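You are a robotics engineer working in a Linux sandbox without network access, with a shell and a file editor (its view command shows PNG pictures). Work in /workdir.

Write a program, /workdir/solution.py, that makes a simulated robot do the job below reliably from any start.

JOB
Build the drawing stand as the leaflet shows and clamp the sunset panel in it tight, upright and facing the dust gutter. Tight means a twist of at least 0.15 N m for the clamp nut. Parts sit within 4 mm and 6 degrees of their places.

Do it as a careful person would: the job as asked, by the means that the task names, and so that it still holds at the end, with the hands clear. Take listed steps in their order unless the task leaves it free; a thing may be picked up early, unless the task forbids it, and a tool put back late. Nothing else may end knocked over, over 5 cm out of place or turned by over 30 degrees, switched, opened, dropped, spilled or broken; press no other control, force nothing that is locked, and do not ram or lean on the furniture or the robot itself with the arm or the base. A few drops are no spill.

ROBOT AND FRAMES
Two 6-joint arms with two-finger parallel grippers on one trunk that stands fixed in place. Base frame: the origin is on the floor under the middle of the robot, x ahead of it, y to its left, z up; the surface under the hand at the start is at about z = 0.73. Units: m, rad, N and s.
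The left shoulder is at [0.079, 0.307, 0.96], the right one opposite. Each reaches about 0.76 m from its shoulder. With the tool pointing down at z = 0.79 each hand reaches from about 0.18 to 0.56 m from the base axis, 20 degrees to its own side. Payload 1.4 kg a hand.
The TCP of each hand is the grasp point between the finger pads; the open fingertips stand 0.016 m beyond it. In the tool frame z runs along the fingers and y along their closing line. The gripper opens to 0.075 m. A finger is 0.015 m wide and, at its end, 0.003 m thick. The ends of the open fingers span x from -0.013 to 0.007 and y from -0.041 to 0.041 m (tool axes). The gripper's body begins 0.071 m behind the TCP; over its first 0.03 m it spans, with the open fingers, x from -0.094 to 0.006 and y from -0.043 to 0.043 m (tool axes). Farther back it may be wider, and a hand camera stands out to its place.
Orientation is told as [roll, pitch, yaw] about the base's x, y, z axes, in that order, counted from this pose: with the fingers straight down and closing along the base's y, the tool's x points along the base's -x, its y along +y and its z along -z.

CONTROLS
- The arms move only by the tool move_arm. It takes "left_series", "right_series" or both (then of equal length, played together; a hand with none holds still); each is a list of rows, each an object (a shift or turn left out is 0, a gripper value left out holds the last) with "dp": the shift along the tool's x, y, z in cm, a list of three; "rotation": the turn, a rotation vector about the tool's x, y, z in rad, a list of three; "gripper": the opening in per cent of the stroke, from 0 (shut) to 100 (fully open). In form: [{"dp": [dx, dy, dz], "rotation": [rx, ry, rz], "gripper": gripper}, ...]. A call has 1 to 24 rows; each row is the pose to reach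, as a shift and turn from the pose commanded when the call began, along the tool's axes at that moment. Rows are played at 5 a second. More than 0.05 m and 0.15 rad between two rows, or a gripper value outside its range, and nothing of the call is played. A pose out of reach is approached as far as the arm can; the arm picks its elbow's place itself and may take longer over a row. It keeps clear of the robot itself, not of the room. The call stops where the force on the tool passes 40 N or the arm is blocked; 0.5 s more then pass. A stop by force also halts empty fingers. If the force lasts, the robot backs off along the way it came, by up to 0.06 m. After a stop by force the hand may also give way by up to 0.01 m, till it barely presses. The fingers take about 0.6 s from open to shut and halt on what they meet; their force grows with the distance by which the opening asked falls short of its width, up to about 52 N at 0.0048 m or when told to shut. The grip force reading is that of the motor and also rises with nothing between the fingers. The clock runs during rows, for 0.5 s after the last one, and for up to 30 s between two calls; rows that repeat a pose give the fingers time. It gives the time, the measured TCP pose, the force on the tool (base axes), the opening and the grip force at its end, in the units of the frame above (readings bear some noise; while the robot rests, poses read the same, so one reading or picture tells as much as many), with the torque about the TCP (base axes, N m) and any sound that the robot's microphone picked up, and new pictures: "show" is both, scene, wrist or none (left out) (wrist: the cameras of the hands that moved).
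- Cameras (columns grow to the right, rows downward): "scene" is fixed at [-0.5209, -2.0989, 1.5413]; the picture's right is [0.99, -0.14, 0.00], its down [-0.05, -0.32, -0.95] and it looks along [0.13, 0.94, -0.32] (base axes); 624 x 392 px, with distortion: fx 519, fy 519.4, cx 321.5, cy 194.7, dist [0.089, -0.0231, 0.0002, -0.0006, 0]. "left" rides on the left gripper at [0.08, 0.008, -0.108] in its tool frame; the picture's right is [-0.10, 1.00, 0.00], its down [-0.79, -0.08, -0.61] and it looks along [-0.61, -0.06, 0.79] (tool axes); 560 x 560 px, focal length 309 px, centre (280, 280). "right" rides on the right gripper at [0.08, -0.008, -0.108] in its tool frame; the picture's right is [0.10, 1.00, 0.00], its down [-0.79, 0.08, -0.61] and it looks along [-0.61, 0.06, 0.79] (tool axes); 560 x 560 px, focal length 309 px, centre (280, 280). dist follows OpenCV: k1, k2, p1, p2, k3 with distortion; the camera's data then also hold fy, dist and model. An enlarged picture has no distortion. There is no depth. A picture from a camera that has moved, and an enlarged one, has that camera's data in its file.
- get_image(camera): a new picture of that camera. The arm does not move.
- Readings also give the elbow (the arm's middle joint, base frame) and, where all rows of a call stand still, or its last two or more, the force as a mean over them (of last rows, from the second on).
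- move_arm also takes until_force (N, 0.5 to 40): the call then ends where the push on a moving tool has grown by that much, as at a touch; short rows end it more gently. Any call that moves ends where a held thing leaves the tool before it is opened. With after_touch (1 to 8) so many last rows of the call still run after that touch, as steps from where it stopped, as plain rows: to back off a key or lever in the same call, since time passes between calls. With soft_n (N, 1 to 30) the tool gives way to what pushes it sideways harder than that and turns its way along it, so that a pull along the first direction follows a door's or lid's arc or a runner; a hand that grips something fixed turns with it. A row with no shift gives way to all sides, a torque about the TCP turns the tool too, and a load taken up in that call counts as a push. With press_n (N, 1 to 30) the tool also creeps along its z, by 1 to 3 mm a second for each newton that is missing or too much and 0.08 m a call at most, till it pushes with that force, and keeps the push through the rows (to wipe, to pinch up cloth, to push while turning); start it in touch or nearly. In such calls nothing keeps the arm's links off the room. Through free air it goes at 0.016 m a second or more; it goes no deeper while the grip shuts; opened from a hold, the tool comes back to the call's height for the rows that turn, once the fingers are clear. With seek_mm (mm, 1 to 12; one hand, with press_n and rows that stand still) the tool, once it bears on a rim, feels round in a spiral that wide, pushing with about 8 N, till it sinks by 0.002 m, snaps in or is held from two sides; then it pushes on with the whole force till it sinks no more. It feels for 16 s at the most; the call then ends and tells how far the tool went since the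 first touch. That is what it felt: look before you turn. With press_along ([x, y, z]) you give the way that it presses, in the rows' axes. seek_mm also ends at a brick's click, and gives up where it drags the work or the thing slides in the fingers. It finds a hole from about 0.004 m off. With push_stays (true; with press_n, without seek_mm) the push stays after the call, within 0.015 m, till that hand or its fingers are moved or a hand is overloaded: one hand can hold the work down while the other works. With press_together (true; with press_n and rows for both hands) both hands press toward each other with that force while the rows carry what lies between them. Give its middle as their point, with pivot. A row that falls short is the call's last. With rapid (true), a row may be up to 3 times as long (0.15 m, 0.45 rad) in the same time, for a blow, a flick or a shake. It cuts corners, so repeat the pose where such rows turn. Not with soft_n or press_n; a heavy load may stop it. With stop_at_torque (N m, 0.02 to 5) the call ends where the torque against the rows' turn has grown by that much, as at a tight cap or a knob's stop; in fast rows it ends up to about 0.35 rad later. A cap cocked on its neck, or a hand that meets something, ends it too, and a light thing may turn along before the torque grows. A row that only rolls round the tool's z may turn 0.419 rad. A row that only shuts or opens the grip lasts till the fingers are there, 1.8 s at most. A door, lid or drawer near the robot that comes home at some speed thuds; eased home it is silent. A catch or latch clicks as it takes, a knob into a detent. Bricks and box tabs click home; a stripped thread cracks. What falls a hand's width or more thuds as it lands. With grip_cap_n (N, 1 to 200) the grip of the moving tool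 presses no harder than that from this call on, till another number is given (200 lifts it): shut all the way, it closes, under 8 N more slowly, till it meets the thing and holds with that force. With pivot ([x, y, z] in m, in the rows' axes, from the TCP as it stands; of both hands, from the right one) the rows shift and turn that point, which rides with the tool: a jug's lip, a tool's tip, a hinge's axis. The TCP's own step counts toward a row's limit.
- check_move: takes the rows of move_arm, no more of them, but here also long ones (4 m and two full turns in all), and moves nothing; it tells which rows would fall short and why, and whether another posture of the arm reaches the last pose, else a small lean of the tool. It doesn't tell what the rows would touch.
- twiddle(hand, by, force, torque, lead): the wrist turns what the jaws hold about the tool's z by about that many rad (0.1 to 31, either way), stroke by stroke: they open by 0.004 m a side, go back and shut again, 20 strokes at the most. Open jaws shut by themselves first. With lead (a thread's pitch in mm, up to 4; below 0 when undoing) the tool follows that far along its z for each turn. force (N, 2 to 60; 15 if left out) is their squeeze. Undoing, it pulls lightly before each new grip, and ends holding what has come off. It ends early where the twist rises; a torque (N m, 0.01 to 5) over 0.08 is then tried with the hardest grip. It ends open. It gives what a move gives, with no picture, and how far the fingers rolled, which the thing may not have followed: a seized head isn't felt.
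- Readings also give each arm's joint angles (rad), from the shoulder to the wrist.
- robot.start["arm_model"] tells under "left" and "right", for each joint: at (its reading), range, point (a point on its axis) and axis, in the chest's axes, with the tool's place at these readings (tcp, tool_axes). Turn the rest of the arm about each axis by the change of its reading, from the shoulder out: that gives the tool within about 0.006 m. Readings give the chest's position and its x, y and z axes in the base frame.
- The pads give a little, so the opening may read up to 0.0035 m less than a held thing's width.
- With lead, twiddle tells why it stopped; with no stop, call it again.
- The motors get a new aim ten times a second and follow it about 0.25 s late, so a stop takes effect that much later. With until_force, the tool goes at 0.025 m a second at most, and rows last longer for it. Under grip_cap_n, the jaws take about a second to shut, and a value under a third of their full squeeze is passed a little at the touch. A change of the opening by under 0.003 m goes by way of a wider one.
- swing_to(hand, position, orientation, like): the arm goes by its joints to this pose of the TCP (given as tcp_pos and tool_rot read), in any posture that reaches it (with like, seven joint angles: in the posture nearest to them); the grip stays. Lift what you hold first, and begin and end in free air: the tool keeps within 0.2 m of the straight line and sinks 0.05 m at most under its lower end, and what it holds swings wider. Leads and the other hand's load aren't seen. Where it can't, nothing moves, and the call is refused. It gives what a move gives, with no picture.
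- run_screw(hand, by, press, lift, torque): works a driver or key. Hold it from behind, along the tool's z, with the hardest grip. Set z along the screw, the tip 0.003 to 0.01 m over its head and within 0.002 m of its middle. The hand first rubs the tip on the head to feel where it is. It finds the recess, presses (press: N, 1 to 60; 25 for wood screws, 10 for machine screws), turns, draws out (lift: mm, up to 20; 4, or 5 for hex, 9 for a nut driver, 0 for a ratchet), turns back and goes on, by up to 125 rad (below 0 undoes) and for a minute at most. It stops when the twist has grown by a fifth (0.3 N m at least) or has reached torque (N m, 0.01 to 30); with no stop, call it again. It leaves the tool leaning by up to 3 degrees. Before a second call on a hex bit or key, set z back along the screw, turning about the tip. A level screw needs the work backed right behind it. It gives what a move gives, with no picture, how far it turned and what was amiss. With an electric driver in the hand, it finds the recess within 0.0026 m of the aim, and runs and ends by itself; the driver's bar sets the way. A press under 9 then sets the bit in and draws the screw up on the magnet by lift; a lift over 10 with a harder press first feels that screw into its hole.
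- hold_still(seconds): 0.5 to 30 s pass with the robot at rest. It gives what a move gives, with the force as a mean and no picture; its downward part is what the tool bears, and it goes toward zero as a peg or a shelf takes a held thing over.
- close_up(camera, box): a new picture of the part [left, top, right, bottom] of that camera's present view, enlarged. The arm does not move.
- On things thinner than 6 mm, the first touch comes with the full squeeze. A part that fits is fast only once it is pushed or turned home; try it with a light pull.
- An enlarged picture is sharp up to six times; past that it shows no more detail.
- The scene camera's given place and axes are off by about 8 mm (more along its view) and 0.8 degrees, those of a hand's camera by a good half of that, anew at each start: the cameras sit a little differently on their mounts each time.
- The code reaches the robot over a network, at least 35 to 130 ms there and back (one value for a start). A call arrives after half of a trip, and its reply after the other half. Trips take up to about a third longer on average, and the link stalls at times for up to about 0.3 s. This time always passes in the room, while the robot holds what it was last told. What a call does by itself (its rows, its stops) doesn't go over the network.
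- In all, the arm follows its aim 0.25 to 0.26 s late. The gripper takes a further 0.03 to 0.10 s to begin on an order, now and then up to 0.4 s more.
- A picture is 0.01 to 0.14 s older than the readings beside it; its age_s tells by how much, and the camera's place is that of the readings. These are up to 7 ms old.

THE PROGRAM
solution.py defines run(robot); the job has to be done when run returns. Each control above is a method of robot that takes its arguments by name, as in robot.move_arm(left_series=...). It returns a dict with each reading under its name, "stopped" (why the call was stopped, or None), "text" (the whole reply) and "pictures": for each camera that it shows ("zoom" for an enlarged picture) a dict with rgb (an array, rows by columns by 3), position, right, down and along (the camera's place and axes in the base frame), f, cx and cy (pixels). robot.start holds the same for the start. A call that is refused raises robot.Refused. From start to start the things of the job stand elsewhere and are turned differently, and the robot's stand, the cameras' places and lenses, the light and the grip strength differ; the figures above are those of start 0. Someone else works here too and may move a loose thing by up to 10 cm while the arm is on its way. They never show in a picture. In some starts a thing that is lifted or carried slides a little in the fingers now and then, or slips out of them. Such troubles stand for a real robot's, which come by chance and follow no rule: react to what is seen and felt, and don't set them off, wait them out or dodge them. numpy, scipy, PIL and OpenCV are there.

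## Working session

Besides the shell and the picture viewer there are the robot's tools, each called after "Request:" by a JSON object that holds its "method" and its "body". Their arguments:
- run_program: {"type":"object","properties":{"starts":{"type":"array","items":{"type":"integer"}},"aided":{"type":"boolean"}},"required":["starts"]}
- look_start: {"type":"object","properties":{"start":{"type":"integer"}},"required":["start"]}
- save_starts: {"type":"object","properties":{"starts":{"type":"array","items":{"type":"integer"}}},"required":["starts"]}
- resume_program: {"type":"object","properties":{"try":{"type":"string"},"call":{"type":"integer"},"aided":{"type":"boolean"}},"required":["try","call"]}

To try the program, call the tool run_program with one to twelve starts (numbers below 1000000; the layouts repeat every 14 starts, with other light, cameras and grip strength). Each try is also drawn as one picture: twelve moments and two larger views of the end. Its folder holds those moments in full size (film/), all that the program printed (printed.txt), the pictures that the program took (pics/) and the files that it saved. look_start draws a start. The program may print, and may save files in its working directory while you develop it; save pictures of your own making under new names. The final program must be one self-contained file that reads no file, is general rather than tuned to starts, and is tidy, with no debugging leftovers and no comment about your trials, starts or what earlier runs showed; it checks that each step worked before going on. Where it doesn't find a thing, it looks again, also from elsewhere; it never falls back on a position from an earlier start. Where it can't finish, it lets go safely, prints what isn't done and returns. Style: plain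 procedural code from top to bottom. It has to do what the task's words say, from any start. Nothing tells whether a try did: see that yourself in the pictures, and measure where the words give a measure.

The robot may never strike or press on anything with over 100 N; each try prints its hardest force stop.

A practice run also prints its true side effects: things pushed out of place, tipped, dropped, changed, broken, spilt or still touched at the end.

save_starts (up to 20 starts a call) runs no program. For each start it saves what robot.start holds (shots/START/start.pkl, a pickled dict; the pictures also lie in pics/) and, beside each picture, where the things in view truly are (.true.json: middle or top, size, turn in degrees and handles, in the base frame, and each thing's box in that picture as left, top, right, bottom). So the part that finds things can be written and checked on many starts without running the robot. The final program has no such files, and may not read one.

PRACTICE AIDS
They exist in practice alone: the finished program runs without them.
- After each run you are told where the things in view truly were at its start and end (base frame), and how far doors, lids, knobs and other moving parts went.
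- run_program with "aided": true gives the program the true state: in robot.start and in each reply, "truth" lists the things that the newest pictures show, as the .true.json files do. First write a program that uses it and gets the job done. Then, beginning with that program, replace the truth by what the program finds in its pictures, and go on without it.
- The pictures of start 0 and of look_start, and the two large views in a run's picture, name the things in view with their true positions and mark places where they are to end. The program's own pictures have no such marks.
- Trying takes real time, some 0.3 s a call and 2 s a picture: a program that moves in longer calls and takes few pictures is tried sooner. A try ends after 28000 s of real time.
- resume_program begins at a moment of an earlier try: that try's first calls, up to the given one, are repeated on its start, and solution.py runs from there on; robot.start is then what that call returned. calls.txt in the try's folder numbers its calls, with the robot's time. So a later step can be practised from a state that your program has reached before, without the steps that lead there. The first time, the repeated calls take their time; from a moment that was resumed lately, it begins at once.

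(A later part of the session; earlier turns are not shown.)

Request:
{"method": "run_program", "body": {"starts": [75,76,77,78,80,81,82,83]}}

```text
start 75: the program crashed; ended at 651 s after 371 calls; force stops 0; side effects: none; picture: runs/057_start75/film.png
truly, at the start (base frame, m): stand base middle [0.376, -0.084, 0.76], turned 179.0 degrees; stand post middle [0.417, -0.325, 0.748], turned -180.0 degrees; stand post middle [0.473, -0.325, 0.748], turned -180.0 degrees; head rail middle [0.262, -0.266, 0.753], turned -132.0 degrees; grooved ledge middle [0.353, 0.112, 0.748], turned -132.0 degrees; dust gutter middle [0.495, 0.185, 0.749], turned -90.0 degrees; sunset panel middle [0.609, -0.275, 0.829], turned -90.0 degrees; panel clamp middle [0.579, 0.082, 0.75], turned -58.0 degrees; clamp nut middle [0.536, -0.441, 0.746], turned -33.0 degrees; drawing board middle [0.632, -0.075, 0.734], turned -90.0 degrees; press nut middle [0.435, 0.35, 0.737], turned -90.0 degrees; rammer middle [0.502, 0.333, 0.756], turned -90.0 degrees
truly, at the end (base frame, m): stand base middle [0.312, -0.094, 0.752], turned -93.0 degrees; stand post middle [0.344, -0.166, 0.835], turned -93.0 degrees; stand post middle [0.353, -0.026, 0.835], turned -94.0 degrees; head rail middle [0.344, -0.096, 0.934], turned 86.0 degrees; grooved ledge middle [0.323, -0.094, 0.772], turned -93.0 degrees; dust gutter middle [0.277, -0.093, 0.765], turned -93.0 degrees; sunset panel middle [0.391, -0.144, 0.812], turned -88.0 degrees; panel clamp middle [0.579, 0.082, 0.75], turned -58.0 degrees; clamp nut middle [0.536, -0.441, 0.746], turned -33.0 degrees; press nut middle [0.435, 0.35, 0.737], turned -90.0 degrees; press nut middle [0.435, 0.42, 0.737],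 turned -90.0 degrees; rammer middle [0.502, 0.385, 0.756], turned -90.0 degrees; rammer middle [0.502, 0.333, 0.756], turned -90.0 degrees; rammer middle [0.502, 0.437, 0.756], turned -90.0 degrees; rammer middle [0.548, 0.359, 0.756], turned -90.0 degrees; rammer holder middle [0.525, 0.385, 0.74], turned -90.0 degrees
Trouble: the gutter slipped out of the fingers
Trouble: the right arm did not get there (it fell short)
Trouble: the panel slipped out of the fingers
Traceback (most recent call last):
  File "solution.py", line 2326, in run
    troubles += 0 if attempt(survey, w) else 3
                     ~~~~~~~^^^^^^^^^^^
  File "solution.py", line 2310, in attempt
    step(w, *arguments)
    ~~~~^^^^^^^^^^^^^^^
  File "solution.py", line 1440, in survey
    weights[thing.name] = find(w, thing, views, max(weights[thing.name] + 0.1, 0.3)) or weights[thing.name]
                          ~~~~^^^^^^^^^^^^^^^^^^^^^^^^^^^^^^^^^^^^^^^^^^^^^^^^^^^^^^
  File "solution.py", line 1368, in find
    found += likely_poses(w, view, thing)
             ~~~~~~~~~~~~^^^^^^^^^^^^^^^^
  File "solution.py", line 1347, in likely_poses
    lyings += [shift(z=w.random.uniform(0.01, 0.03)) @ lyings[0], *tipped(thing, PI / 2), tipped(thing, PI)[0]]
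                                                                                          ~~~~~~~~~~~~~~~~~^^^
IndexError: index 0 is out of bounds for axis 0 with size 0

start 76: the program ran to its end; ended at 1196 s after 644 calls; force stops 0; side effects: none; picture: runs/057_start76/film.png
truly, at the start (base frame, m): stand base middle [0.344, -0.092, 0.76], turned 6.0 degrees; stand post middle [0.379, -0.329, 0.748], turned 177.0 degrees; stand post middle [0.435, -0.332, 0.748], turned 177.0 degrees; head rail middle [0.491, -0.335, 0.762], turned -93.0 degrees; grooved ledge middle [0.547, -0.016, 0.751], turned -78.0 degrees; dust gutter middle [0.31, 0.127, 0.744], turned -121.0 degrees; sunset panel middle [0.573, -0.29, 0.829], turned -93.0 degrees; panel clamp middle [0.495, 0.254, 0.75], turned 20.0 degrees; clamp nut middle [0.648, -0.433, 0.746], turned 121.0 degrees; slotted block middle [0.571, -0.289, 0.753], turned -93.0 degrees; drawing board middle [0.607, -0.091, 0.734], turned -93.0 degrees; press nut middle [0.435, 0.35, 0.737], turned -90.0 degrees
truly, at the end (base frame, m): stand base middle [0.293, -0.103, 0.752], turned -93.0 degrees; stand post middle [0.329, -0.175, 0.835], turned 86.0 degrees; stand post middle [0.336, -0.035, 0.835], turned -94.0 degrees; head rail middle [0.333, -0.104, 0.934], turned -93.0 degrees; grooved ledge middle [0.305, -0.104, 0.772], turned -93.0 degrees; dust gutter middle [0.259, -0.102, 0.765], turned 87.0 degrees; sunset panel middle [0.315, -0.104, 0.85], turned -93.0 degrees; panel clamp middle [0.325, -0.103, 0.931], turned -93.0 degrees; clamp nut middle [0.333, -0.104, 0.949], turned 87.0 degrees; press nut middle [0.435, 0.35, 0.737], turned -90.0 degrees; press nut middle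 [0.435, 0.42, 0.737], turned -90.0 degrees; rammer middle [0.502, 0.385, 0.756], turned -90.0 degrees; rammer middle [0.502, 0.333, 0.756], turned -90.0 degrees; rammer middle [0.502, 0.437, 0.756], turned -90.0 degrees; rammer middle [0.548, 0.359, 0.756], turned -90.0 degrees; rammer holder middle [0.525, 0.385, 0.74], turned -90.0 degrees
Trouble: the gutter slipped out of the fingers
The stand is built and the panel is clamped; the nut took 0.45 N m.

start 77: the program ran to its end; ended at 1296 s after 693 calls; force stops 0; side effects: none; picture: runs/057_start77/film.png
truly, at the start (base frame, m): stand base middle [0.351, 0.027, 0.759], turned 47.0 degrees; stand post middle [0.417, -0.225, 0.748], turned -180.0 degrees; stand post middle [0.473, -0.225, 0.748], turned -180.0 degrees; head rail middle [0.529, -0.225, 0.762], turned -90.0 degrees; grooved ledge middle [0.408, 0.335, 0.751], turned 102.0 degrees; dust gutter middle [0.563, 0.075, 0.749], turned -83.0 degrees; sunset panel middle [0.609, -0.175, 0.829], turned -90.0 degrees; panel clamp middle [0.509, 0.321, 0.75], turned -75.0 degrees; press nut middle [0.435, 0.45, 0.737], turned -90.0 degrees; press nut middle [0.435, 0.52, 0.737], turned -90.0 degrees; rammer middle [0.502, 0.433, 0.756], turned -90.0 degrees; rammer middle [0.502, 0.485, 0.756], turned -90.0 degrees; rammer middle [0.502, 0.537, 0.756], turned -90.0 degrees; rammer holder middle [0.525, 0.485, 0.74], turned -90.0 degrees; rammer middle [0.548, 0.459, 0.756], turned -90.0 degrees; rammer middle [0.548, 0.511, 0.756], turned -90.0 degrees
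truly, at the end (base frame, m): stand base middle [0.319, -0.102, 0.752], turned -91.0 degrees; stand post middle [0.358, -0.172, 0.835], turned -92.0 degrees; stand post middle [0.36, -0.032, 0.835], turned -92.0 degrees; head rail middle [0.359, -0.102, 0.934], turned -91.0 degrees; grooved ledge middle [0.331, -0.102, 0.772], turned -91.0 degrees; sunset panel middle [0.341, -0.102, 0.85], turned -91.0 degrees; panel clamp middle [0.351, -0.101, 0.931], turned -91.0 degrees; clamp nut middle [0.359, -0.102, 0.949], turned 167.0 degrees; press nut middle [0.435, 0.45, 0.737], turned -90.0 degrees; rammer middle [0.502, 0.433, 0.756], turned -90.0 degrees; press nut middle [0.435, 0.52, 0.737], turned -90.0 degrees; rammer middle [0.502, 0.485, 0.756], turned -90.0 degrees; rammer middle [0.502, 0.537, 0.756], turned -90.0 degrees; rammer middle [0.548, 0.459, 0.756], turned -90.0 degrees; rammer holder middle [0.525, 0.485, 0.74], turned -90.0 degrees; rammer middle [0.548, 0.511, 0.756], turned -90.0 degrees
Trouble: the fingers missed the post 2
Trouble: the post 2 slipped out of the fingers
The stand is built and the panel is clamped; the nut took 0.42 N m.

start 78: the program ran to its end; ended at 1265 s after 672 calls; force stops 0; side effects: none; picture: runs/057_start78/film.png
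truly, at the start (base frame, m): stand base middle [0.509, 0.11, 0.761], turned 6.0 degrees; stand post middle [0.477, -0.123, 0.748], turned 180.0 degrees; stand post middle [0.533, -0.123, 0.748], turned 180.0 degrees; head rail middle [0.573, -0.328, 0.753], turned 161.0 degrees; grooved ledge middle [0.349, 0.39, 0.742], turned -89.0 degrees; dust gutter middle [0.557, 0.387, 0.749], turned -90.0 degrees; sunset panel middle [0.669, -0.074, 0.829], turned -90.0 degrees; panel clamp middle [0.665, 0.327, 0.75], turned -117.0 degrees; clamp nut middle [0.702, -0.192, 0.746], turned -59.0 degrees
truly, at the end (base frame, m): stand base middle [0.324, -0.103, 0.752], turned -91.0 degrees; stand post middle [0.362, -0.174, 0.835], turned 88.0 degrees; stand post middle [0.365, -0.033, 0.835], turned -92.0 degrees; head rail middle [0.363, -0.103, 0.934], turned -92.0 degrees; grooved ledge middle [0.336, -0.103, 0.772], turned -92.0 degrees; dust gutter middle [0.289, -0.103, 0.765], turned -91.0 degrees; sunset panel middle [0.346, -0.101, 0.85], turned -92.0 degrees; panel clamp middle [0.356, -0.104, 0.931], turned -91.0 degrees; clamp nut middle [0.363, -0.103, 0.949], turned -126.0 degrees; press nut middle [0.485, 0.55, 0.737], turned -90.0 degrees; rammer middle [0.552, 0.533, 0.756], turned -90.0 degrees
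Trouble: the hands lost their hold on the base
Trouble: the left arm did not get there (it fell short)
Trouble: the nut is not on its stud
The stand is built and the panel is clamped; the nut took 0.42 N m.

start 80: the program ran to its end; ended at 1150 s after 627 calls; force stops 0; side effects: none; picture: runs/057_start80/film.png
truly, at the start (base frame, m): stand base middle [0.432, 0.056, 0.761], turned 174.0 degrees; stand post middle [0.467, -0.175, 0.748], turned -180.0 degrees; stand post middle [0.523, -0.175, 0.748], turned -180.0 degrees; head rail middle [0.652, -0.335, 0.759], turned -46.0 degrees; grooved ledge middle [0.426, 0.393, 0.75], turned -130.0 degrees; dust gutter middle [0.545, 0.335, 0.749], turned -90.0 degrees; sunset panel middle [0.659, -0.125, 0.829], turned -90.0 degrees; panel clamp middle [0.672, 0.154, 0.75], turned 159.0 degrees; clamp nut middle [0.387, -0.079, 0.737], turned -166.0 degrees
truly, at the end (base frame, m): stand base middle [0.331, -0.099, 0.752], turned -91.0 degrees; stand post middle [0.37, -0.17, 0.835], turned -92.0 degrees; stand post middle [0.372, -0.03, 0.835], turned -92.0 degrees; head rail middle [0.371, -0.099, 0.933], turned 89.0 degrees; grooved ledge middle [0.343, -0.099, 0.772], turned -91.0 degrees; dust gutter middle [0.297, -0.099, 0.765], turned 89.0 degrees; sunset panel middle [0.353, -0.097, 0.85], turned -91.0 degrees; panel clamp middle [0.364, -0.098, 0.931], turned -91.0 degrees; clamp nut middle [0.371, -0.099, 0.949], turned -177.0 degrees; press nut middle [0.485, 0.5, 0.737], turned -90.0 degrees; rammer middle [0.552, 0.483, 0.756], turned -90.0 degrees; press nut middle [0.485, 0.57, 0.737], turned -90.0 degrees; rammer middle [0.552, 0.535, 0.756], turned -90.0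 degrees
Trouble: the nut is not where it was
The stand is built and the panel is clamped; the nut took 0.52 N m.

start 81: the program ran to its end; ended at 976 s after 519 calls; force stops 0; side effects: none; picture: runs/057_start81/film.png
truly, at the start (base frame, m): stand base middle [0.433, 0.035, 0.761], turned 179.0 degrees; stand post middle [0.417, -0.275, 0.748], turned -180.0 degrees; stand post middle [0.473, -0.275, 0.748], turned -180.0 degrees; head rail middle [0.529, -0.275, 0.762], turned -90.0 degrees; grooved ledge middle [0.34, 0.257, 0.748], turned 0.0 degrees; dust gutter middle [0.559, 0.247, 0.749], turned 105.0 degrees; sunset panel middle [0.609, -0.225, 0.829], turned -90.0 degrees; panel clamp middle [0.328, 0.158, 0.741], turned 40.0 degrees; clamp nut middle [0.512, -0.494, 0.737], turned 98.0 degrees; slotted block middle [0.607, -0.225, 0.753], turned -90.0 degrees; press nut middle [0.435, 0.4, 0.737], turned -90.0 degrees; rammer middle [0.502, 0.383, 0.756], turned -90.0 degrees; drawing board middle [0.632, -0.025, 0.734], turned -90.0 degrees
truly, at the end (base frame, m): stand base middle [0.315, -0.097, 0.752], turned -88.0 degrees; stand post middle [0.357, -0.166, 0.835], turned -89.0 degrees; stand post middle [0.353, -0.026, 0.835], turned -89.0 degrees; head rail middle [0.355, -0.095, 0.934], turned -89.0 degrees; grooved ledge middle [0.327, -0.096, 0.772], turned -89.0 degrees; dust gutter middle [0.279, -0.098, 0.765], turned -88.0 degrees; sunset panel middle [0.337, -0.095, 0.85], turned -89.0 degrees; panel clamp middle [0.347, -0.096, 0.931], turned -88.0 degrees; clamp nut middle [0.355, -0.095, 0.949], turned 39.0 degrees; press nut middle [0.435, 0.4, 0.737], turned -90.0 degrees; press nut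 middle [0.435, 0.47, 0.737], turned -90.0 degrees; rammer middle [0.502, 0.383, 0.756], turned -90.0 degrees; rammer middle [0.502, 0.435, 0.756], turned -90.0 degrees; rammer middle [0.502, 0.487, 0.756], turned -90.0 degrees; rammer middle [0.548, 0.409, 0.756], turned -90.0 degrees; rammer holder middle [0.525, 0.435, 0.74], turned -90.0 degrees
The stand is built and the panel is clamped; the nut took 0.39 N m.

start 82: the program ran to its end; ended at 1074 s after 583 calls; force stops 0; side effects: none; picture: runs/057_start82/film.png
truly, at the start (base frame, m): stand base middle [0.439, -0.037, 0.761], turned 16.0 degrees; stand post middle [0.467, -0.275, 0.748], turned -180.0 degrees; stand post middle [0.523, -0.275, 0.748], turned -180.0 degrees; head rail middle [0.745, -0.348, 0.762], turned 94.0 degrees; grooved ledge middle [0.477, 0.235, 0.751], turned -90.0 degrees; dust gutter middle [0.598, 0.248, 0.749], turned -106.0 degrees; sunset panel middle [0.659, -0.225, 0.829], turned -90.0 degrees; panel clamp middle [0.359, 0.212, 0.741], turned -99.0 degrees; clamp nut middle [0.549, -0.407, 0.739], turned 103.0 degrees; press nut middle [0.485, 0.4, 0.737], turned -90.0 degrees; press nut middle [0.485, 0.47, 0.737], turned -90.0 degrees; rammer middle [0.552, 0.435, 0.756], turned -90.0 degrees; rammer middle [0.552, 0.383, 0.756], turned -90.0 degrees; rammer middle [0.552, 0.487, 0.756], turned -90.0 degrees; rammer holder middle [0.575, 0.435, 0.74], turned -90.0 degrees; rammer middle [0.598, 0.409, 0.756], turned -90.0 degrees
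truly, at the end (base frame, m): stand base middle [0.327, -0.099, 0.752], turned -90.0 degrees; stand post middle [0.366, -0.169, 0.835], turned -91.0 degrees; stand post middle [0.367, -0.029, 0.835], turned -91.0 degrees; head rail middle [0.366, -0.098, 0.933], turned -91.0 degrees; grooved ledge middle [0.338, -0.099, 0.772], turned -91.0 degrees; dust gutter middle [0.291, -0.099, 0.765], turned -90.0 degrees; sunset panel middle [0.348, -0.101, 0.85], turned -91.0 degrees; panel clamp middle [0.358, -0.098, 0.931], turned -91.0 degrees; clamp nut middle [0.366, -0.098, 0.949], turned 129.0 degrees; press nut middle [0.485, 0.4, 0.737], turned -90.0 degrees; press nut middle [0.485, 0.47, 0.737], turned -90.0 degrees; rammer middle [0.552, 0.383, 0.756], turned -90.0 degrees; rammer middle [0.552, 0.435, 0.756], turned -90.0 degrees; rammer middle [0.552, 0.487, 0.756], turned -90.0 degrees; rammer middle [0.598, 0.409, 0.756], turned -90.0 degrees; rammer holder middle [0.575, 0.435, 0.74], turned -90.0 degrees
The stand is built and the panel is clamped; the nut took 0.38 N m.

start 83: the program ran to its end; ended at 1027 s after 536 calls; force stops 0; side effects: none; picture: runs/057_start83/film.png
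truly, at the start (base frame, m): stand base middle [0.525, 0.053, 0.761], turned 3.0 degrees; stand post middle [0.483, -0.192, 0.748], turned -179.0 degrees; stand post middle [0.539, -0.191, 0.748], turned -179.0 degrees; head rail middle [0.604, -0.332, 0.761], turned -81.0 degrees; grooved ledge middle [0.346, 0.259, 0.742], turned -126.0 degrees; dust gutter middle [0.484, 0.337, 0.749], turned 105.0 degrees; sunset panel middle [0.674, -0.138, 0.829], turned -89.0 degrees; panel clamp middle [0.673, 0.201, 0.75], turned 101.0 degrees; clamp nut middle [0.334, -0.026, 0.737], turned -49.0 degrees
truly, at the end (base frame, m): stand base middle [0.329, -0.101, 0.752], turned -90.0 degrees; stand post middle [0.369, -0.171, 0.835], turned -90.0 degrees; stand post middle [0.368, -0.031, 0.835], turned -91.0 degrees; head rail middle [0.369, -0.101, 0.934], turned -90.0 degrees; grooved ledge middle [0.341, -0.101, 0.772], turned -90.0 degrees; dust gutter middle [0.294, -0.101, 0.765], turned 90.0 degrees; sunset panel middle [0.351, -0.101, 0.85], turned -90.0 degrees; panel clamp middle [0.36, -0.101, 0.931], turned -90.0 degrees; clamp nut middle [0.369, -0.101, 0.949], turned -177.0 degrees; press nut middle [0.485, 0.5, 0.737], turned -90.0 degrees; rammer middle [0.552, 0.483, 0.756], turned -90.0 degrees; press nut middle [0.485, 0.57, 0.737], turned -90.0 degrees; rammer middle [0.552, 0.535, 0.756], turned -90.0 degrees
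The stand is built and the panel is clamped; the nut took 0.48 N m.
```

View /workdir/runs/057_start75/film.png

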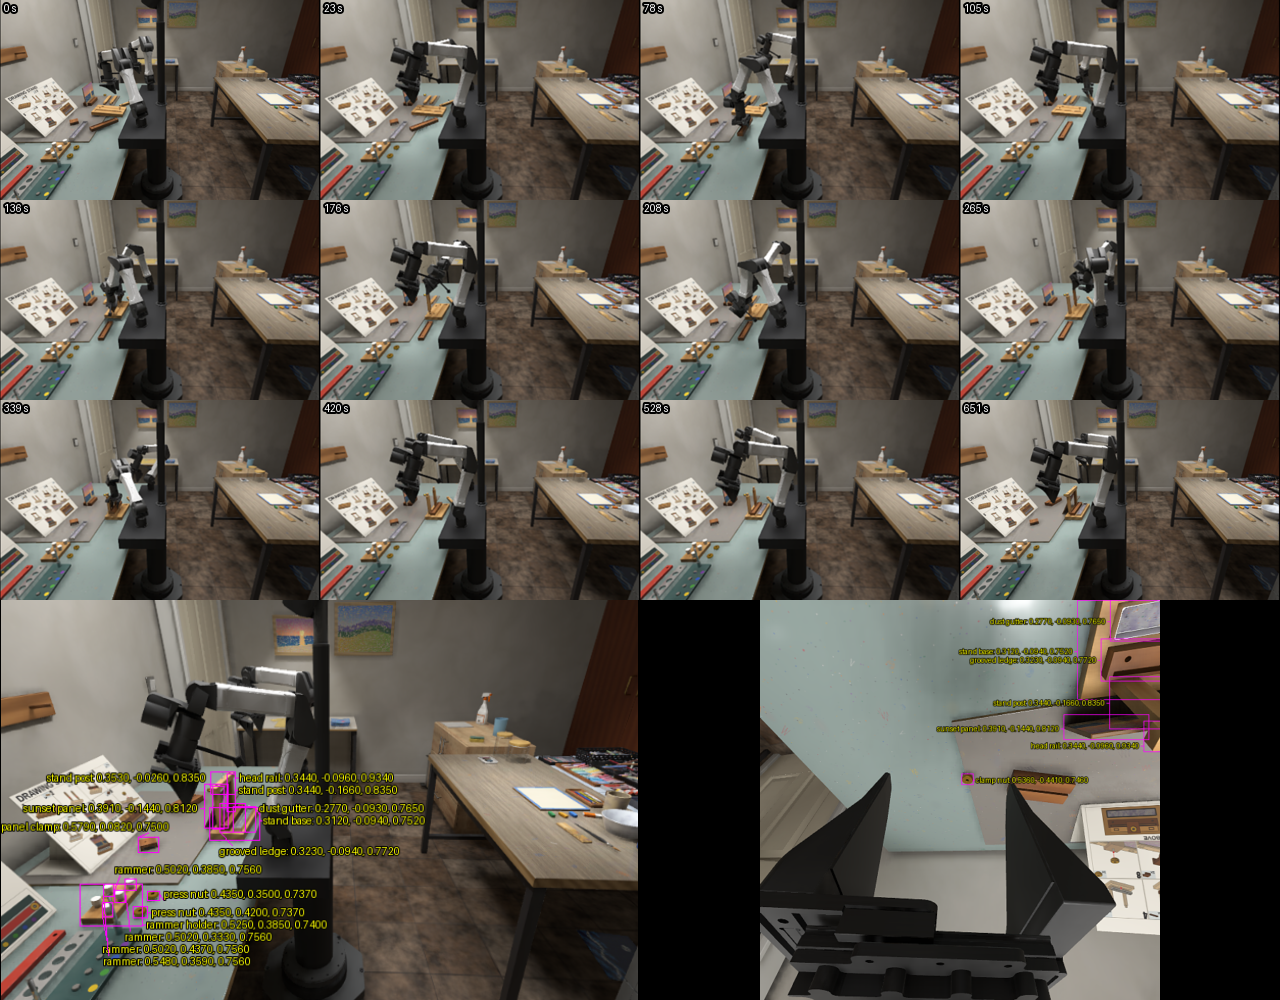

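```bash
cd /workdir; cat src/p6z_find.py; tail -30 runs/057_start75/calls.txt; ls runs/057_start75/pics | tail -20
```

```text
# ---------------------------------------------------------------- finding things

WORK_AREA = np.array([[0.17, 0.8], [-0.7, 0.62]])
# The near half of the drawing board lies wholly in the work area, and well back from the table's edge.
BOARD_AREA = WORK_AREA + [[0.08, -0.22], [0.37, -0.33]]
# Colour bands: from and to which share of a thing's height, and there the least and the most of its tints
# over those of the surroundings. The panel shows blue sea below and purple sky above.
WOOD = [(0.14, 0.86, (0.3, 0.1), (2.5, 1.3))]
COLOURS = {"gutter": [(0.14, 0.86, (-0.8, -0.8), (0.05, -0.04))], "nut": [(0.14, 0.86, (0.3, 0.45), (5, 5))],
           "board": [(0.14, 0.86, (-0.5, -0.5), (0.5, 0.5))],
           "panel": [(0.3, 0.38, (-2, -2), (-0.1, 0)), (0.8, 0.95, (-0.25, -0.7), (0.45, -0.02))]}
# Things that are set out with their front towards the worker: the least cosine of their turn away from that.
FACING = {"board": 0.9, "panel": 0.0}
# Wood shows its edges best, and a thing that is known no longer misleads the search for the next.
SEARCH_ORDER = ("base", "board", "ledge", "post 1", "post 2", "rail", "block", "panel", "clamp", "gutter", "nut")
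# Postures of the left arm that show the table; the right arm takes their mirror images.
SURVEY = np.array([[-0.7, -0.15, -0.05, 1.42, 0, -0.5], [-0.3, 0.35, -0.15, 1.25, -0.15, 1.3],
                   [-0.35, 0.28, 0.08, 0.7, -0.7, 0.7], [-0.55, 0.4, -0.7, 1.42, 0.15, -0.4],
                   [0.2, 0.35, -0.65, 1.42, 0, 0.1], [0.3, -0.2, 0.15, 1.42, 0, 0]])
# Turns that change a thing's looks only a little.
LOOKALIKES = {"clamp": (PI / 2, PI, -PI / 2), "ledge": (PI,)}


def tipped(thing, angle):
    """A thing's poses on level ground when it is tipped by this angle from how it rests; a long one only rolls."""
    resting = RESTING.get(thing.kind, np.eye(4))
    if angle == 0:
        return resting[None]
    poses = np.array([turn(axis, way * angle) @ resting for axis in (X, Y) for way in (1, -1)])
    heights = corners(thing, poses)[..., 2]
    return (shift(z=-heights.min(1)) @ poses)[np.ptp(heights, axis=1) < 0.07]


def lean_of(thing, T):
    """How far a thing at T is tipped from how it rests."""
    up = RESTING.get(thing.kind, np.eye(4))[2, :3]
    return math.acos(np.clip(((T @ SYMMETRIES[thing.kind])[:, 2, :3] @ up).max(), -1, 1))


def has_tumbled(thing):
    return lean_of(thing, place_of(thing)) > 0.95 and np.ptp(corners(thing)[:, 2]) < 0.07


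def rested(w, thing, poses):
    """Poses on the table, raised where they lie on the drawing board and tilted where they lie across its edge."""
    board = w.things["board"]
    if board.pose is None:
        return poses if thing is board else shift(z=0.008) @ poses
    local = inv(board.pose) @ poses
    outward = np.array([[0, -1, 0], [1, 0, 0], [-1, 0, 0]])
    beyond = corners(thing, local) @ outward.T - [0, 0.37, 0.37]
    side = beyond.mean(1).argmax(1)
    beyond = beyond[np.arange(len(poses)), :, side]
    near, far, step = beyond.min(1), beyond.max(1), BOARD_Z - TABLE_Z
    angle = np.where((near < 0) & (near + far > 0), np.arctan2(step, far), 0)
    edge = frame(outward[side] * [0.37, 0, 0])
    tilt = twist(np.c_[0 * local[:, :3, 3], angle[:, None] * np.cross([0, 0, 1], outward[side])])
    return board.pose @ shift(z=step * (near < 0)) @ edge @ tilt @ inv(edge) @ local


def slots(w):
    """The two poses in which the panel can stand in its block."""
    return w.things["block"].pose @ SYMMETRIES["block"] @ RESTING["panel"]


def plain_edges(form, lying):
    """The edge samples of a shape in a resting pose that can be seen from most sides."""
    eyes = inv(turn(Z, np.arange(8) * PI / 4 + 0.3) @ shift(0.4, 0, 0.5)) @ lying
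    hidden = [hidden_by(apply(T, form.edges[:, :3]), T, form.boxes, -0.0001) for T in eyes]
    return form.edges[(np.mean(hidden, 0) < 0.3) & (form.edges[:, 6] == 0)]


def pose_distance(thing, A, B):
    """About how far the ends of a thing lie apart in two poses, minding that it may be symmetric."""
    lever = np.r_[np.ptp(thing.shape.bounds, axis=1) / 2, 1]
    return np.min([norm((A - B @ same) * lever, axis=(-1, -2)) for same in SYMMETRIES[thing.kind]], 0)


def mark_open_ground(w, view, level):
    """Note the pixels of a view that show the work area and nothing known above a level, and the edge pixels among them."""
    camera, board = camera_pose(view.hand), w.things["board"]
    blockers = sight_blockers(w, view.hand, board) + ([] if board.pose is None else [(inv(camera) @ board.pose, NEIGHBOURS)])
    grid = np.stack(np.meshgrid(*[np.arange(3.5, view.size, 8)] * 2), -1)
    spots = on_level(view, camera, grid.reshape(-1, 2), level)
    free = in_sight(view, apply(inv(camera), spots), blockers) & (box_distance(spots[:, :2], WORK_AREA[None]) < 0.15)
    view.free = cv2.resize(free.reshape(grid.shape[:2]).astype(np.uint8), (view.size, view.size)) > 0
    view.free_edges = view.edge_pixels[view.free[pixel_of(view, view.edge_pixels[:, 0])]]


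def on_level(view, camera, uv, height):
    """Where the rays through picture points come down to this height."""
    rays = np.insert((uv - view.centre) / view.f, 2, 1, -1) @ camera[:3, :3].T
    return camera[:3, 3] + rays * (camera[2, 3] - height) / np.maximum(-rays[..., 2:], 0.01)


def edge_support(view, camera, edges, poses, blur):
    """How well edge samples, at each of these poses in the room, lie on edges that run their way and not across it."""
    uv, normals = edge_normals(view, inv(camera) @ poses, edges[:, :3], edges[:, 3:6])
    pixels, sector = pixel_of(view, uv), sector_of(normals)
    seen = (abs(uv - view.size / 2) < view.size / 2 - 2).all(-1) & view.free[pixels]
    along, across = (1 / (1 + (view.distance[(k % DIRECTIONS, *pixels)] / (4 * blur)) ** 2) for k in (sector, sector + DIRECTIONS // 2))
    return ((along - 0.35 * across) * seen).sum(-1) / (seen.sum(-1) + 0.25 * len(edges))


def possible(w, thing, places):
    """Which of these places on the table can be the thing's. The nuts beside the other kit belong to that."""
    area = BOARD_AREA if thing.kind == "board" else WORK_AREA
    allowed = (box_distance(places[:, :2, 3], area[None]) < 0) & (places[:, 0, 1] > FACING.get(thing.kind, -2))
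    if thing.kind == "nut" and is_known(w.things["board"]):
        allowed &= apply(inv(w.things["board"].pose), places[:, :3, 3])[:, 0] > -0.3
    return allowed


def guesses(w, view, thing, lying, count):
    """Likely resting poses of a thing in one view, with their support.

    Edge samples of the thing are laid on edge pixels at random, and the best of these poses are improved.
    """
    camera, edges = camera_pose(view.hand), plain_edges(thing.shape, lying)
    points, along = apply(lying, edges[:, :3]), edges[:, 3:6] @ lying[:3, :3].T
    sample = w.random.choice(np.flatnonzero(abs(along[:, 2]) < 0.3), count)
    heights = points[sample, 2, None, None] + (TABLE_Z if thing.kind == "board" else BOARD_Z - 0.003)
    spots = on_level(view, camera, w.random.choice(view.free_edges, count), heights)
    way = spots[:, 1] - spots[:, 0]
    yaw = np.arctan2(way[:, 1], way[:, 0]) - np.arctan2(along[sample, 1], along[sample, 0]) + PI * w.random.integers(2, size=count)
    places = shift(*spots[:, 0, :2].T, TABLE_Z) @ turn(Z, yaw) @ shift(*-points[sample, :2].T)
    places = places[possible(w, thing, places)]
    size = norm(np.ptp(thing.shape.bounds, axis=1))
    for blur, keep, samples in ((4, 30, 36), (3, 14, 50), (2, 6, 70), (1.5, 3, 100)):
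        if len(places) == 0:
            return []
        poses = rested(w, thing, places @ lying)
        support = edge_support(view, camera, w.random.permutation(edges)[:samples], poses, blur)
        ranked, best = np.argsort(-support)[:400], []
        while len(ranked) and len(best) < keep:
            best.append(ranked[0])
            ranked = ranked[pose_distance(thing, poses[ranked], poses[ranked[0]]) > 0.012]
        x, y, swing = w.random.normal(size=(3, 40, len(best))) * np.linspace(0, 1.5 * blur * MM, 40)[:, None]
        places = (places[best] @ shift(x, y) @ turn(Z, 2 * swing / size)).reshape(-1, 4, 4)
    return list(zip(support[best], poses[best]))


def colour_fits(w, view, thing, T):
    """Whether a thing at T has the right colours in a view."""
    blockers, bounds, verdicts = sight_blockers(w, view.hand, thing), thing.shape.bounds, []
    for bottom, top, low, high in COLOURS.get(thing.kind, WOOD):
        inside = bounds[:, 0] + w.random.uniform([0.14, 0.14, bottom], [0.86, 0.86, top], (80, 3)) * np.ptp(bounds, axis=1)
        points = apply(inv(camera_pose(view.hand)) @ T, inside)
        points = points[in_sight(view, points, blockers)]
        if len(points) >= 8:
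            colours = tints(view.picture["rgb"][pixel_of(view, project(view, points))]) - view.tint
            verdicts.append(((colours > low) & (colours < high)).all(1).mean() > 0.4)
    return any(verdicts) and all(verdicts)


def overlap(w, thing, T):
    """Which share of a thing at T would lie inside the other parts. All of it counts if it reaches deep into the table."""
    points = apply(T, w.random.uniform(*thing.shape.bounds.T, (400, 3)))
    points = points[box_distance(apply(inv(T), points), thing.shape.boxes) < 0.001]
    parts = solids(w, [thing.name, "board", "panel", "block"])[2:]
    inside = sum((box_distance(apply(inv(place), points), boxes) < 0).mean() for place, boxes in parts)
    return min(inside + (corners(thing, T)[:, 2].min() < TABLE_Z - 0.016), 1)


def explained(fit):
    """How many edge samples a fit matches beyond chance. That tells apart the poses which have the same outline."""
    return (fit.merit - 0.27) * fit.count


def lookalikes(thing, T):
    """The poses, turned about the middle of its body, in which a thing looks much as it does at T."""
    turns = [turn(Z, angle) for angle in LOOKALIKES.get(thing.kind, ())]
    turns += [*turn(X, [PI / 2, PI, -PI / 2]), *turn(Y, PI) @ turn(X, [0, PI / 2, -PI / 2])] if thing.fell else []
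    centre = shift(z=min(thing.shape.bounds[2].mean(), 0.011))
    poses = [T @ centre @ turned @ inv(centre) for turned in turns]
    return [shift(z=corners(thing, T)[:, 2].min() - corners(thing, pose)[:, 2].min()) @ pose for pose in poses]


def evidence(w, thing, views):
    """Follow a guess through the views, the first being the one that it came from.

    Tells how well they bear it out, and how much of them it explains.
    """
    totals, coloured = np.zeros(2), []
    for view in views:
        recall(w, view.postures)
        fit = fit_thing(w, view, thing)
        if fit and fit.count >= 25:
            totals += (fit.merit - 0.42) * min(fit.count / 80, 1) if thing.fell else witness(thing, fit), explained(fit)
            if fit.share > 0.55 and fit.support > 0.25 and fit.surprise < 30:
                learn(w, fit)
                coloured.append(colour_fits(w, view, thing, place_of(thing)))
        if totals[0] <= 0 or not coloured:
            return 0, 0
    if thing.kind != "board":
        totals *= np.interp(overlap(w, thing, place_of(thing)), (0.1, 0.5), (1, 0.2))
    return totals * min(2 * np.mean(coloured), 1)


def likely_poses(w, view, thing):
    """Guesses at a thing in one view. One that has fallen may have tumbled, also onto the base or into its seat."""
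    lyings, likely = list(tipped(thing, 0)), []
    if thing.fell:
        lyings += [shift(z=w.random.uniform(0.01, 0.03)) @ lyings[0], *tipped(thing, PI / 2), tipped(thing, PI)[0]]
        likely += [(0.5, place_of(parent_of(w, thing)) @ JOINTS[thing.name].seat)]
    mark_open_ground(w, view, BOARD_Z + 0.025 * thing.fell)
    for lying in lyings if len(view.free_edges) else []:
        likely += guesses(w, view, thing, lying, 3000)
    if thing.kind == "panel" and is_known(w.things["block"]):
        slotted = slots(w) @ turn(X, w.random.uniform(-0.06, 0.06))
        likely += [(0.9, T) for T in slotted[possible(w, thing, slotted)]]
    return [(support, T, view) for support, T in likely if colour_fits(w, view, thing, T)]


def find(w, thing, views, least):
    """Search the views for a thing that rests on the table or the board. Gives the weight of the evidence.

    If no place has more for it than `least`, all stays as it was.
    """
    unchanged = snapshot(w)
    thing.pose, thing.carrier, found, tried = None, None, [], []
    before, postures = snapshot(w), [hand.joints for hand in w.hands]
    for view in views:
        recall(w, view.postures)
        found += likely_poses(w, view, thing)
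    doubt, tilt = 0.008 if known(w) else 0.04, 0.001 if thing.kind in ("board", "block") else 0.06
    if thing.fell:
        found, tilt = [guess for guess in found if overlap(w, thing, guess[1]) < 0.6], 0.15

    def try_out(T, view, tilt):
        roll_back(w, before)
        assume(w, thing, None, T, [doubt, doubt, 0.05 * tilt + 0.0003, tilt, tilt, 0.06])
        weight, detail = evidence(w, thing, sorted(views, key=lambda v: (v is not view, v.hand is not view.hand)))
        return SimpleNamespace(weight=weight, detail=detail, state=snapshot(w), guess=T, view=view, pose=thing.pose)

    for _, T, view in sorted(found, key=lambda guess: -guess[0]):
        if len(tried) < 10 + 20 * thing.fell and sum(pose_distance(thing, T, trial.guess) < 0.015 for trial in tried) < 2:
            tried.append(try_out(T, view, tilt))
    alike = sorted(tried, key=lambda trial: -trial.weight)[:1]
    alike += [try_out(T, trial.view, 0.06) for trial in alike for T in lookalikes(thing, trial.pose)]
    weight = max((trial.weight for trial in alike), default=0)
    roll_back(w, max(alike, key=lambda trial: trial.detail).state if weight > least else unchanged)
    recall(w, postures)
    return weight if weight > least else None


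def lies_otherwise(w, hand, thing):
    """Whether a close look from above shows another side of a thing on top than was thought.

    The first round settles the thing's outline, and the second one compares the poses that share it.
    """
    view, before, T, lean = take_view(w, hand), snapshot(w), thing.pose, lean_of(thing, thing.pose)
    for doubt in (ROUGHLY, 0.05 * ROUGHLY):
        trials = [(0, T)]
        for guess in [T] + lookalikes(thing, T):
            assume(w, thing, None, guess, doubt)
            fit, odds = fit_thing(w, view, thing), 1.15 if abs(lean_of(thing, guess) - lean) < 1 else 1
            if fit and fit.merit > 0.5:
                trials.append((odds * explained(fit) * fit.merit, guess @ twist(fit.change)))
        T = max(trials, key=lambda trial: trial[0])[1]
    roll_back(w, before)
    if abs(lean_of(thing, T) - lean) < 1:
        return False
    assume(w, thing, None, T, ROUGHLY)
    follow_things(w, view, [thing.name])
    return True


def look_around(w, spread):
    """Pictures of the whole work area from above all that stands on it, each with the fits of the known things."""
    for hand in w.hands:
        park(w, other_hand(w, hand))
        for posture in [] if held_by(w, hand) else SURVEY * [hand.side, 1, 1, 1, hand.side, hand.side]:
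            options = posture + w.random.normal(size=(40, 6)) * np.linspace(spread, 0.35, 40)[:, None]
            options = np.clip(options, JOINT_LOW + 0.11, JOINT_HIGH - 0.11)
            balls = arm_balls(hand, true_angles(hand, options), STROKE)
            above = ((balls[..., 2] - balls[..., 3] > 0.94) & (balls[..., 0] < 0.55)).all(1)
            in_reach = reach(hand, true_chain(hand, options)[6])[2] > 0
            for joints in options[above & in_reach & (clearance(w, hand, options) > 0.02)][:1]:
                travel(w, hand, joints, STROKE)
                view = take_view(w, hand)
                if not hand.sees_fingers:
                    hand.sees_fingers = follow_fingers(w, view)
                fits = follow_things(w, view)
                view.weights = {name: min(witness(w.things[name], fit), fit.good) for name, fit in fits.items()}
                yield view


def survey(w):
    """Look round, from new places each time, until every loose thing has been seen where it is."""
    unsure = [w.things[name] for name in SEARCH_ORDER if w.things[name].carrier is None]
    for spread in (0.05 * bool(known(w)), 0.2, 0.2, 0.3):
        views = list(look_around(w, spread))
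        weights = {t.name: sum(view.weights.get(t.name, 0) for view in views) for t in unsure}
        for thing in unsure + unsure:
            if weights[thing.name] < 0.8:
                weights[thing.name] = find(w, thing, views, max(weights[thing.name] + 0.1, 0.3)) or weights[thing.name]
        unsure = [thing for thing in unsure if weights[thing.name] < 0.3 or thing.trust < 0]
        if not unsure:
            return
    missing = [thing.name for thing in unsure if thing.trust <= 0]
    if missing:
        raise Failed("cannot find the " + " and the ".join(missing))


342 604.0 s get_image
343 612.5 s move_arm
344 613.4 s move_arm
345 617.8 s move_arm
346 619.0 s move_arm
347 621.0 s move_arm
348 621.1 s get_image
349 624.3 s move_arm
350 624.4 s get_image
351 626.3 s move_arm
352 626.4 s get_image
353 629.7 s move_arm
354 629.7 s get_image
355 632.6 s move_arm
356 632.7 s get_image
357 634.6 s move_arm
358 634.7 s get_image
359 636.2 s move_arm
360 638.4 s move_arm
361 638.5 s get_image
362 641.5 s move_arm
363 641.6 s get_image
364 643.8 s move_arm
365 643.8 s get_image
366 646.9 s move_arm
367 647.0 s get_image
368 649.4 s move_arm
369 649.5 s get_image
370 651.4 s move_arm
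371 651.5 s get_image
394_left.json
394_left.png
396_left.json
396_left.png
398_left.json
398_left.png
400_left.json
400_left.png
403_right.json
403_right.png
405_right.json
405_right.png
407_right.json
407_right.png
409_right.json
409_right.png
411_right.json
411_right.png
413_right.json
413_right.png
```

```bash
cd /workdir; ls runs/057_start75/pics/*.png | tail -32 | xargs -n1 basename | tr '\n' ' '; sed -n 305,348p runs/057_start75/calls.txt | tr '\n' ';'; python - <<'E'
import glob,cv2,numpy as np
f=sorted(glob.glob('runs/057_start75/pics/*.png'))[-20:]
ims=[]
for p in f:
    im=cv2.resize(cv2.imread(p),(400,400))[::-1,::-1].copy()
    cv2.putText(im,p.split('/')[-1],(5,20),0,0.6,(0,255,255),2); ims.append(im)
cv2.imwrite('tmp/a.png',np.vstack([np.hstack(ims[i:i+5]) for i in range(0,20,5)]))
E
```

```text
332_right.png 334_right.png 336_right.png 339_right.png 341_right.png 344_right.png 346_right.png 350_right.png 352_right.png 356_right.png 357_zoom.png 359_right.png 360_zoom.png 365_right.png 366_zoom.png 369_right.png 370_zoom.png 376_right.png 378_right.png 383_right.png 390_left.png 392_left.png 394_left.png 396_left.png 398_left.png 400_left.png 403_right.png 405_right.png 407_right.png 409_right.png 411_right.png 413_right.png 305 537.6 s get_image;306 539.4 s move_arm;307 539.5 s get_image;308 542.4 s move_arm;309 543.9 s move_arm;310 545.6 s move_arm;311 545.7 s get_image;312 550.8 s move_arm;313 550.9 s get_image;314 553.5 s move_arm;315 558.8 s move_arm;316 558.9 s get_image;317 559.2 s close_up;318 562.3 s move_arm;319 562.3 s get_image;320 562.8 s close_up;321 568.5 s move_arm;322 570.5 s move_arm;323 572.1 s move_arm;324 573.6 s move_arm;325 573.7 s get_image;326 574.2 s close_up;327 576.1 s move_arm;328 577.8 s move_arm;329 577.9 s get_image;330 578.5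 s close_up;331 583.9 s move_arm;332 589.4 s move_arm;333 591.0 s move_arm;334 592.5 s move_arm;335 592.5 s get_image;336 594.4 s move_arm;337 594.4 s get_image;338 597.2 s move_arm;339 601.6 s move_arm;340 602.6 s move_arm;341 604.0 s move_arm;342 604.0 s get_image;343 612.5 s move_arm;344 613.4 s move_arm;345 617.8 s move_arm;346 619.0 s move_arm;347 621.0 s move_arm;348 621.1 s get_image;
```

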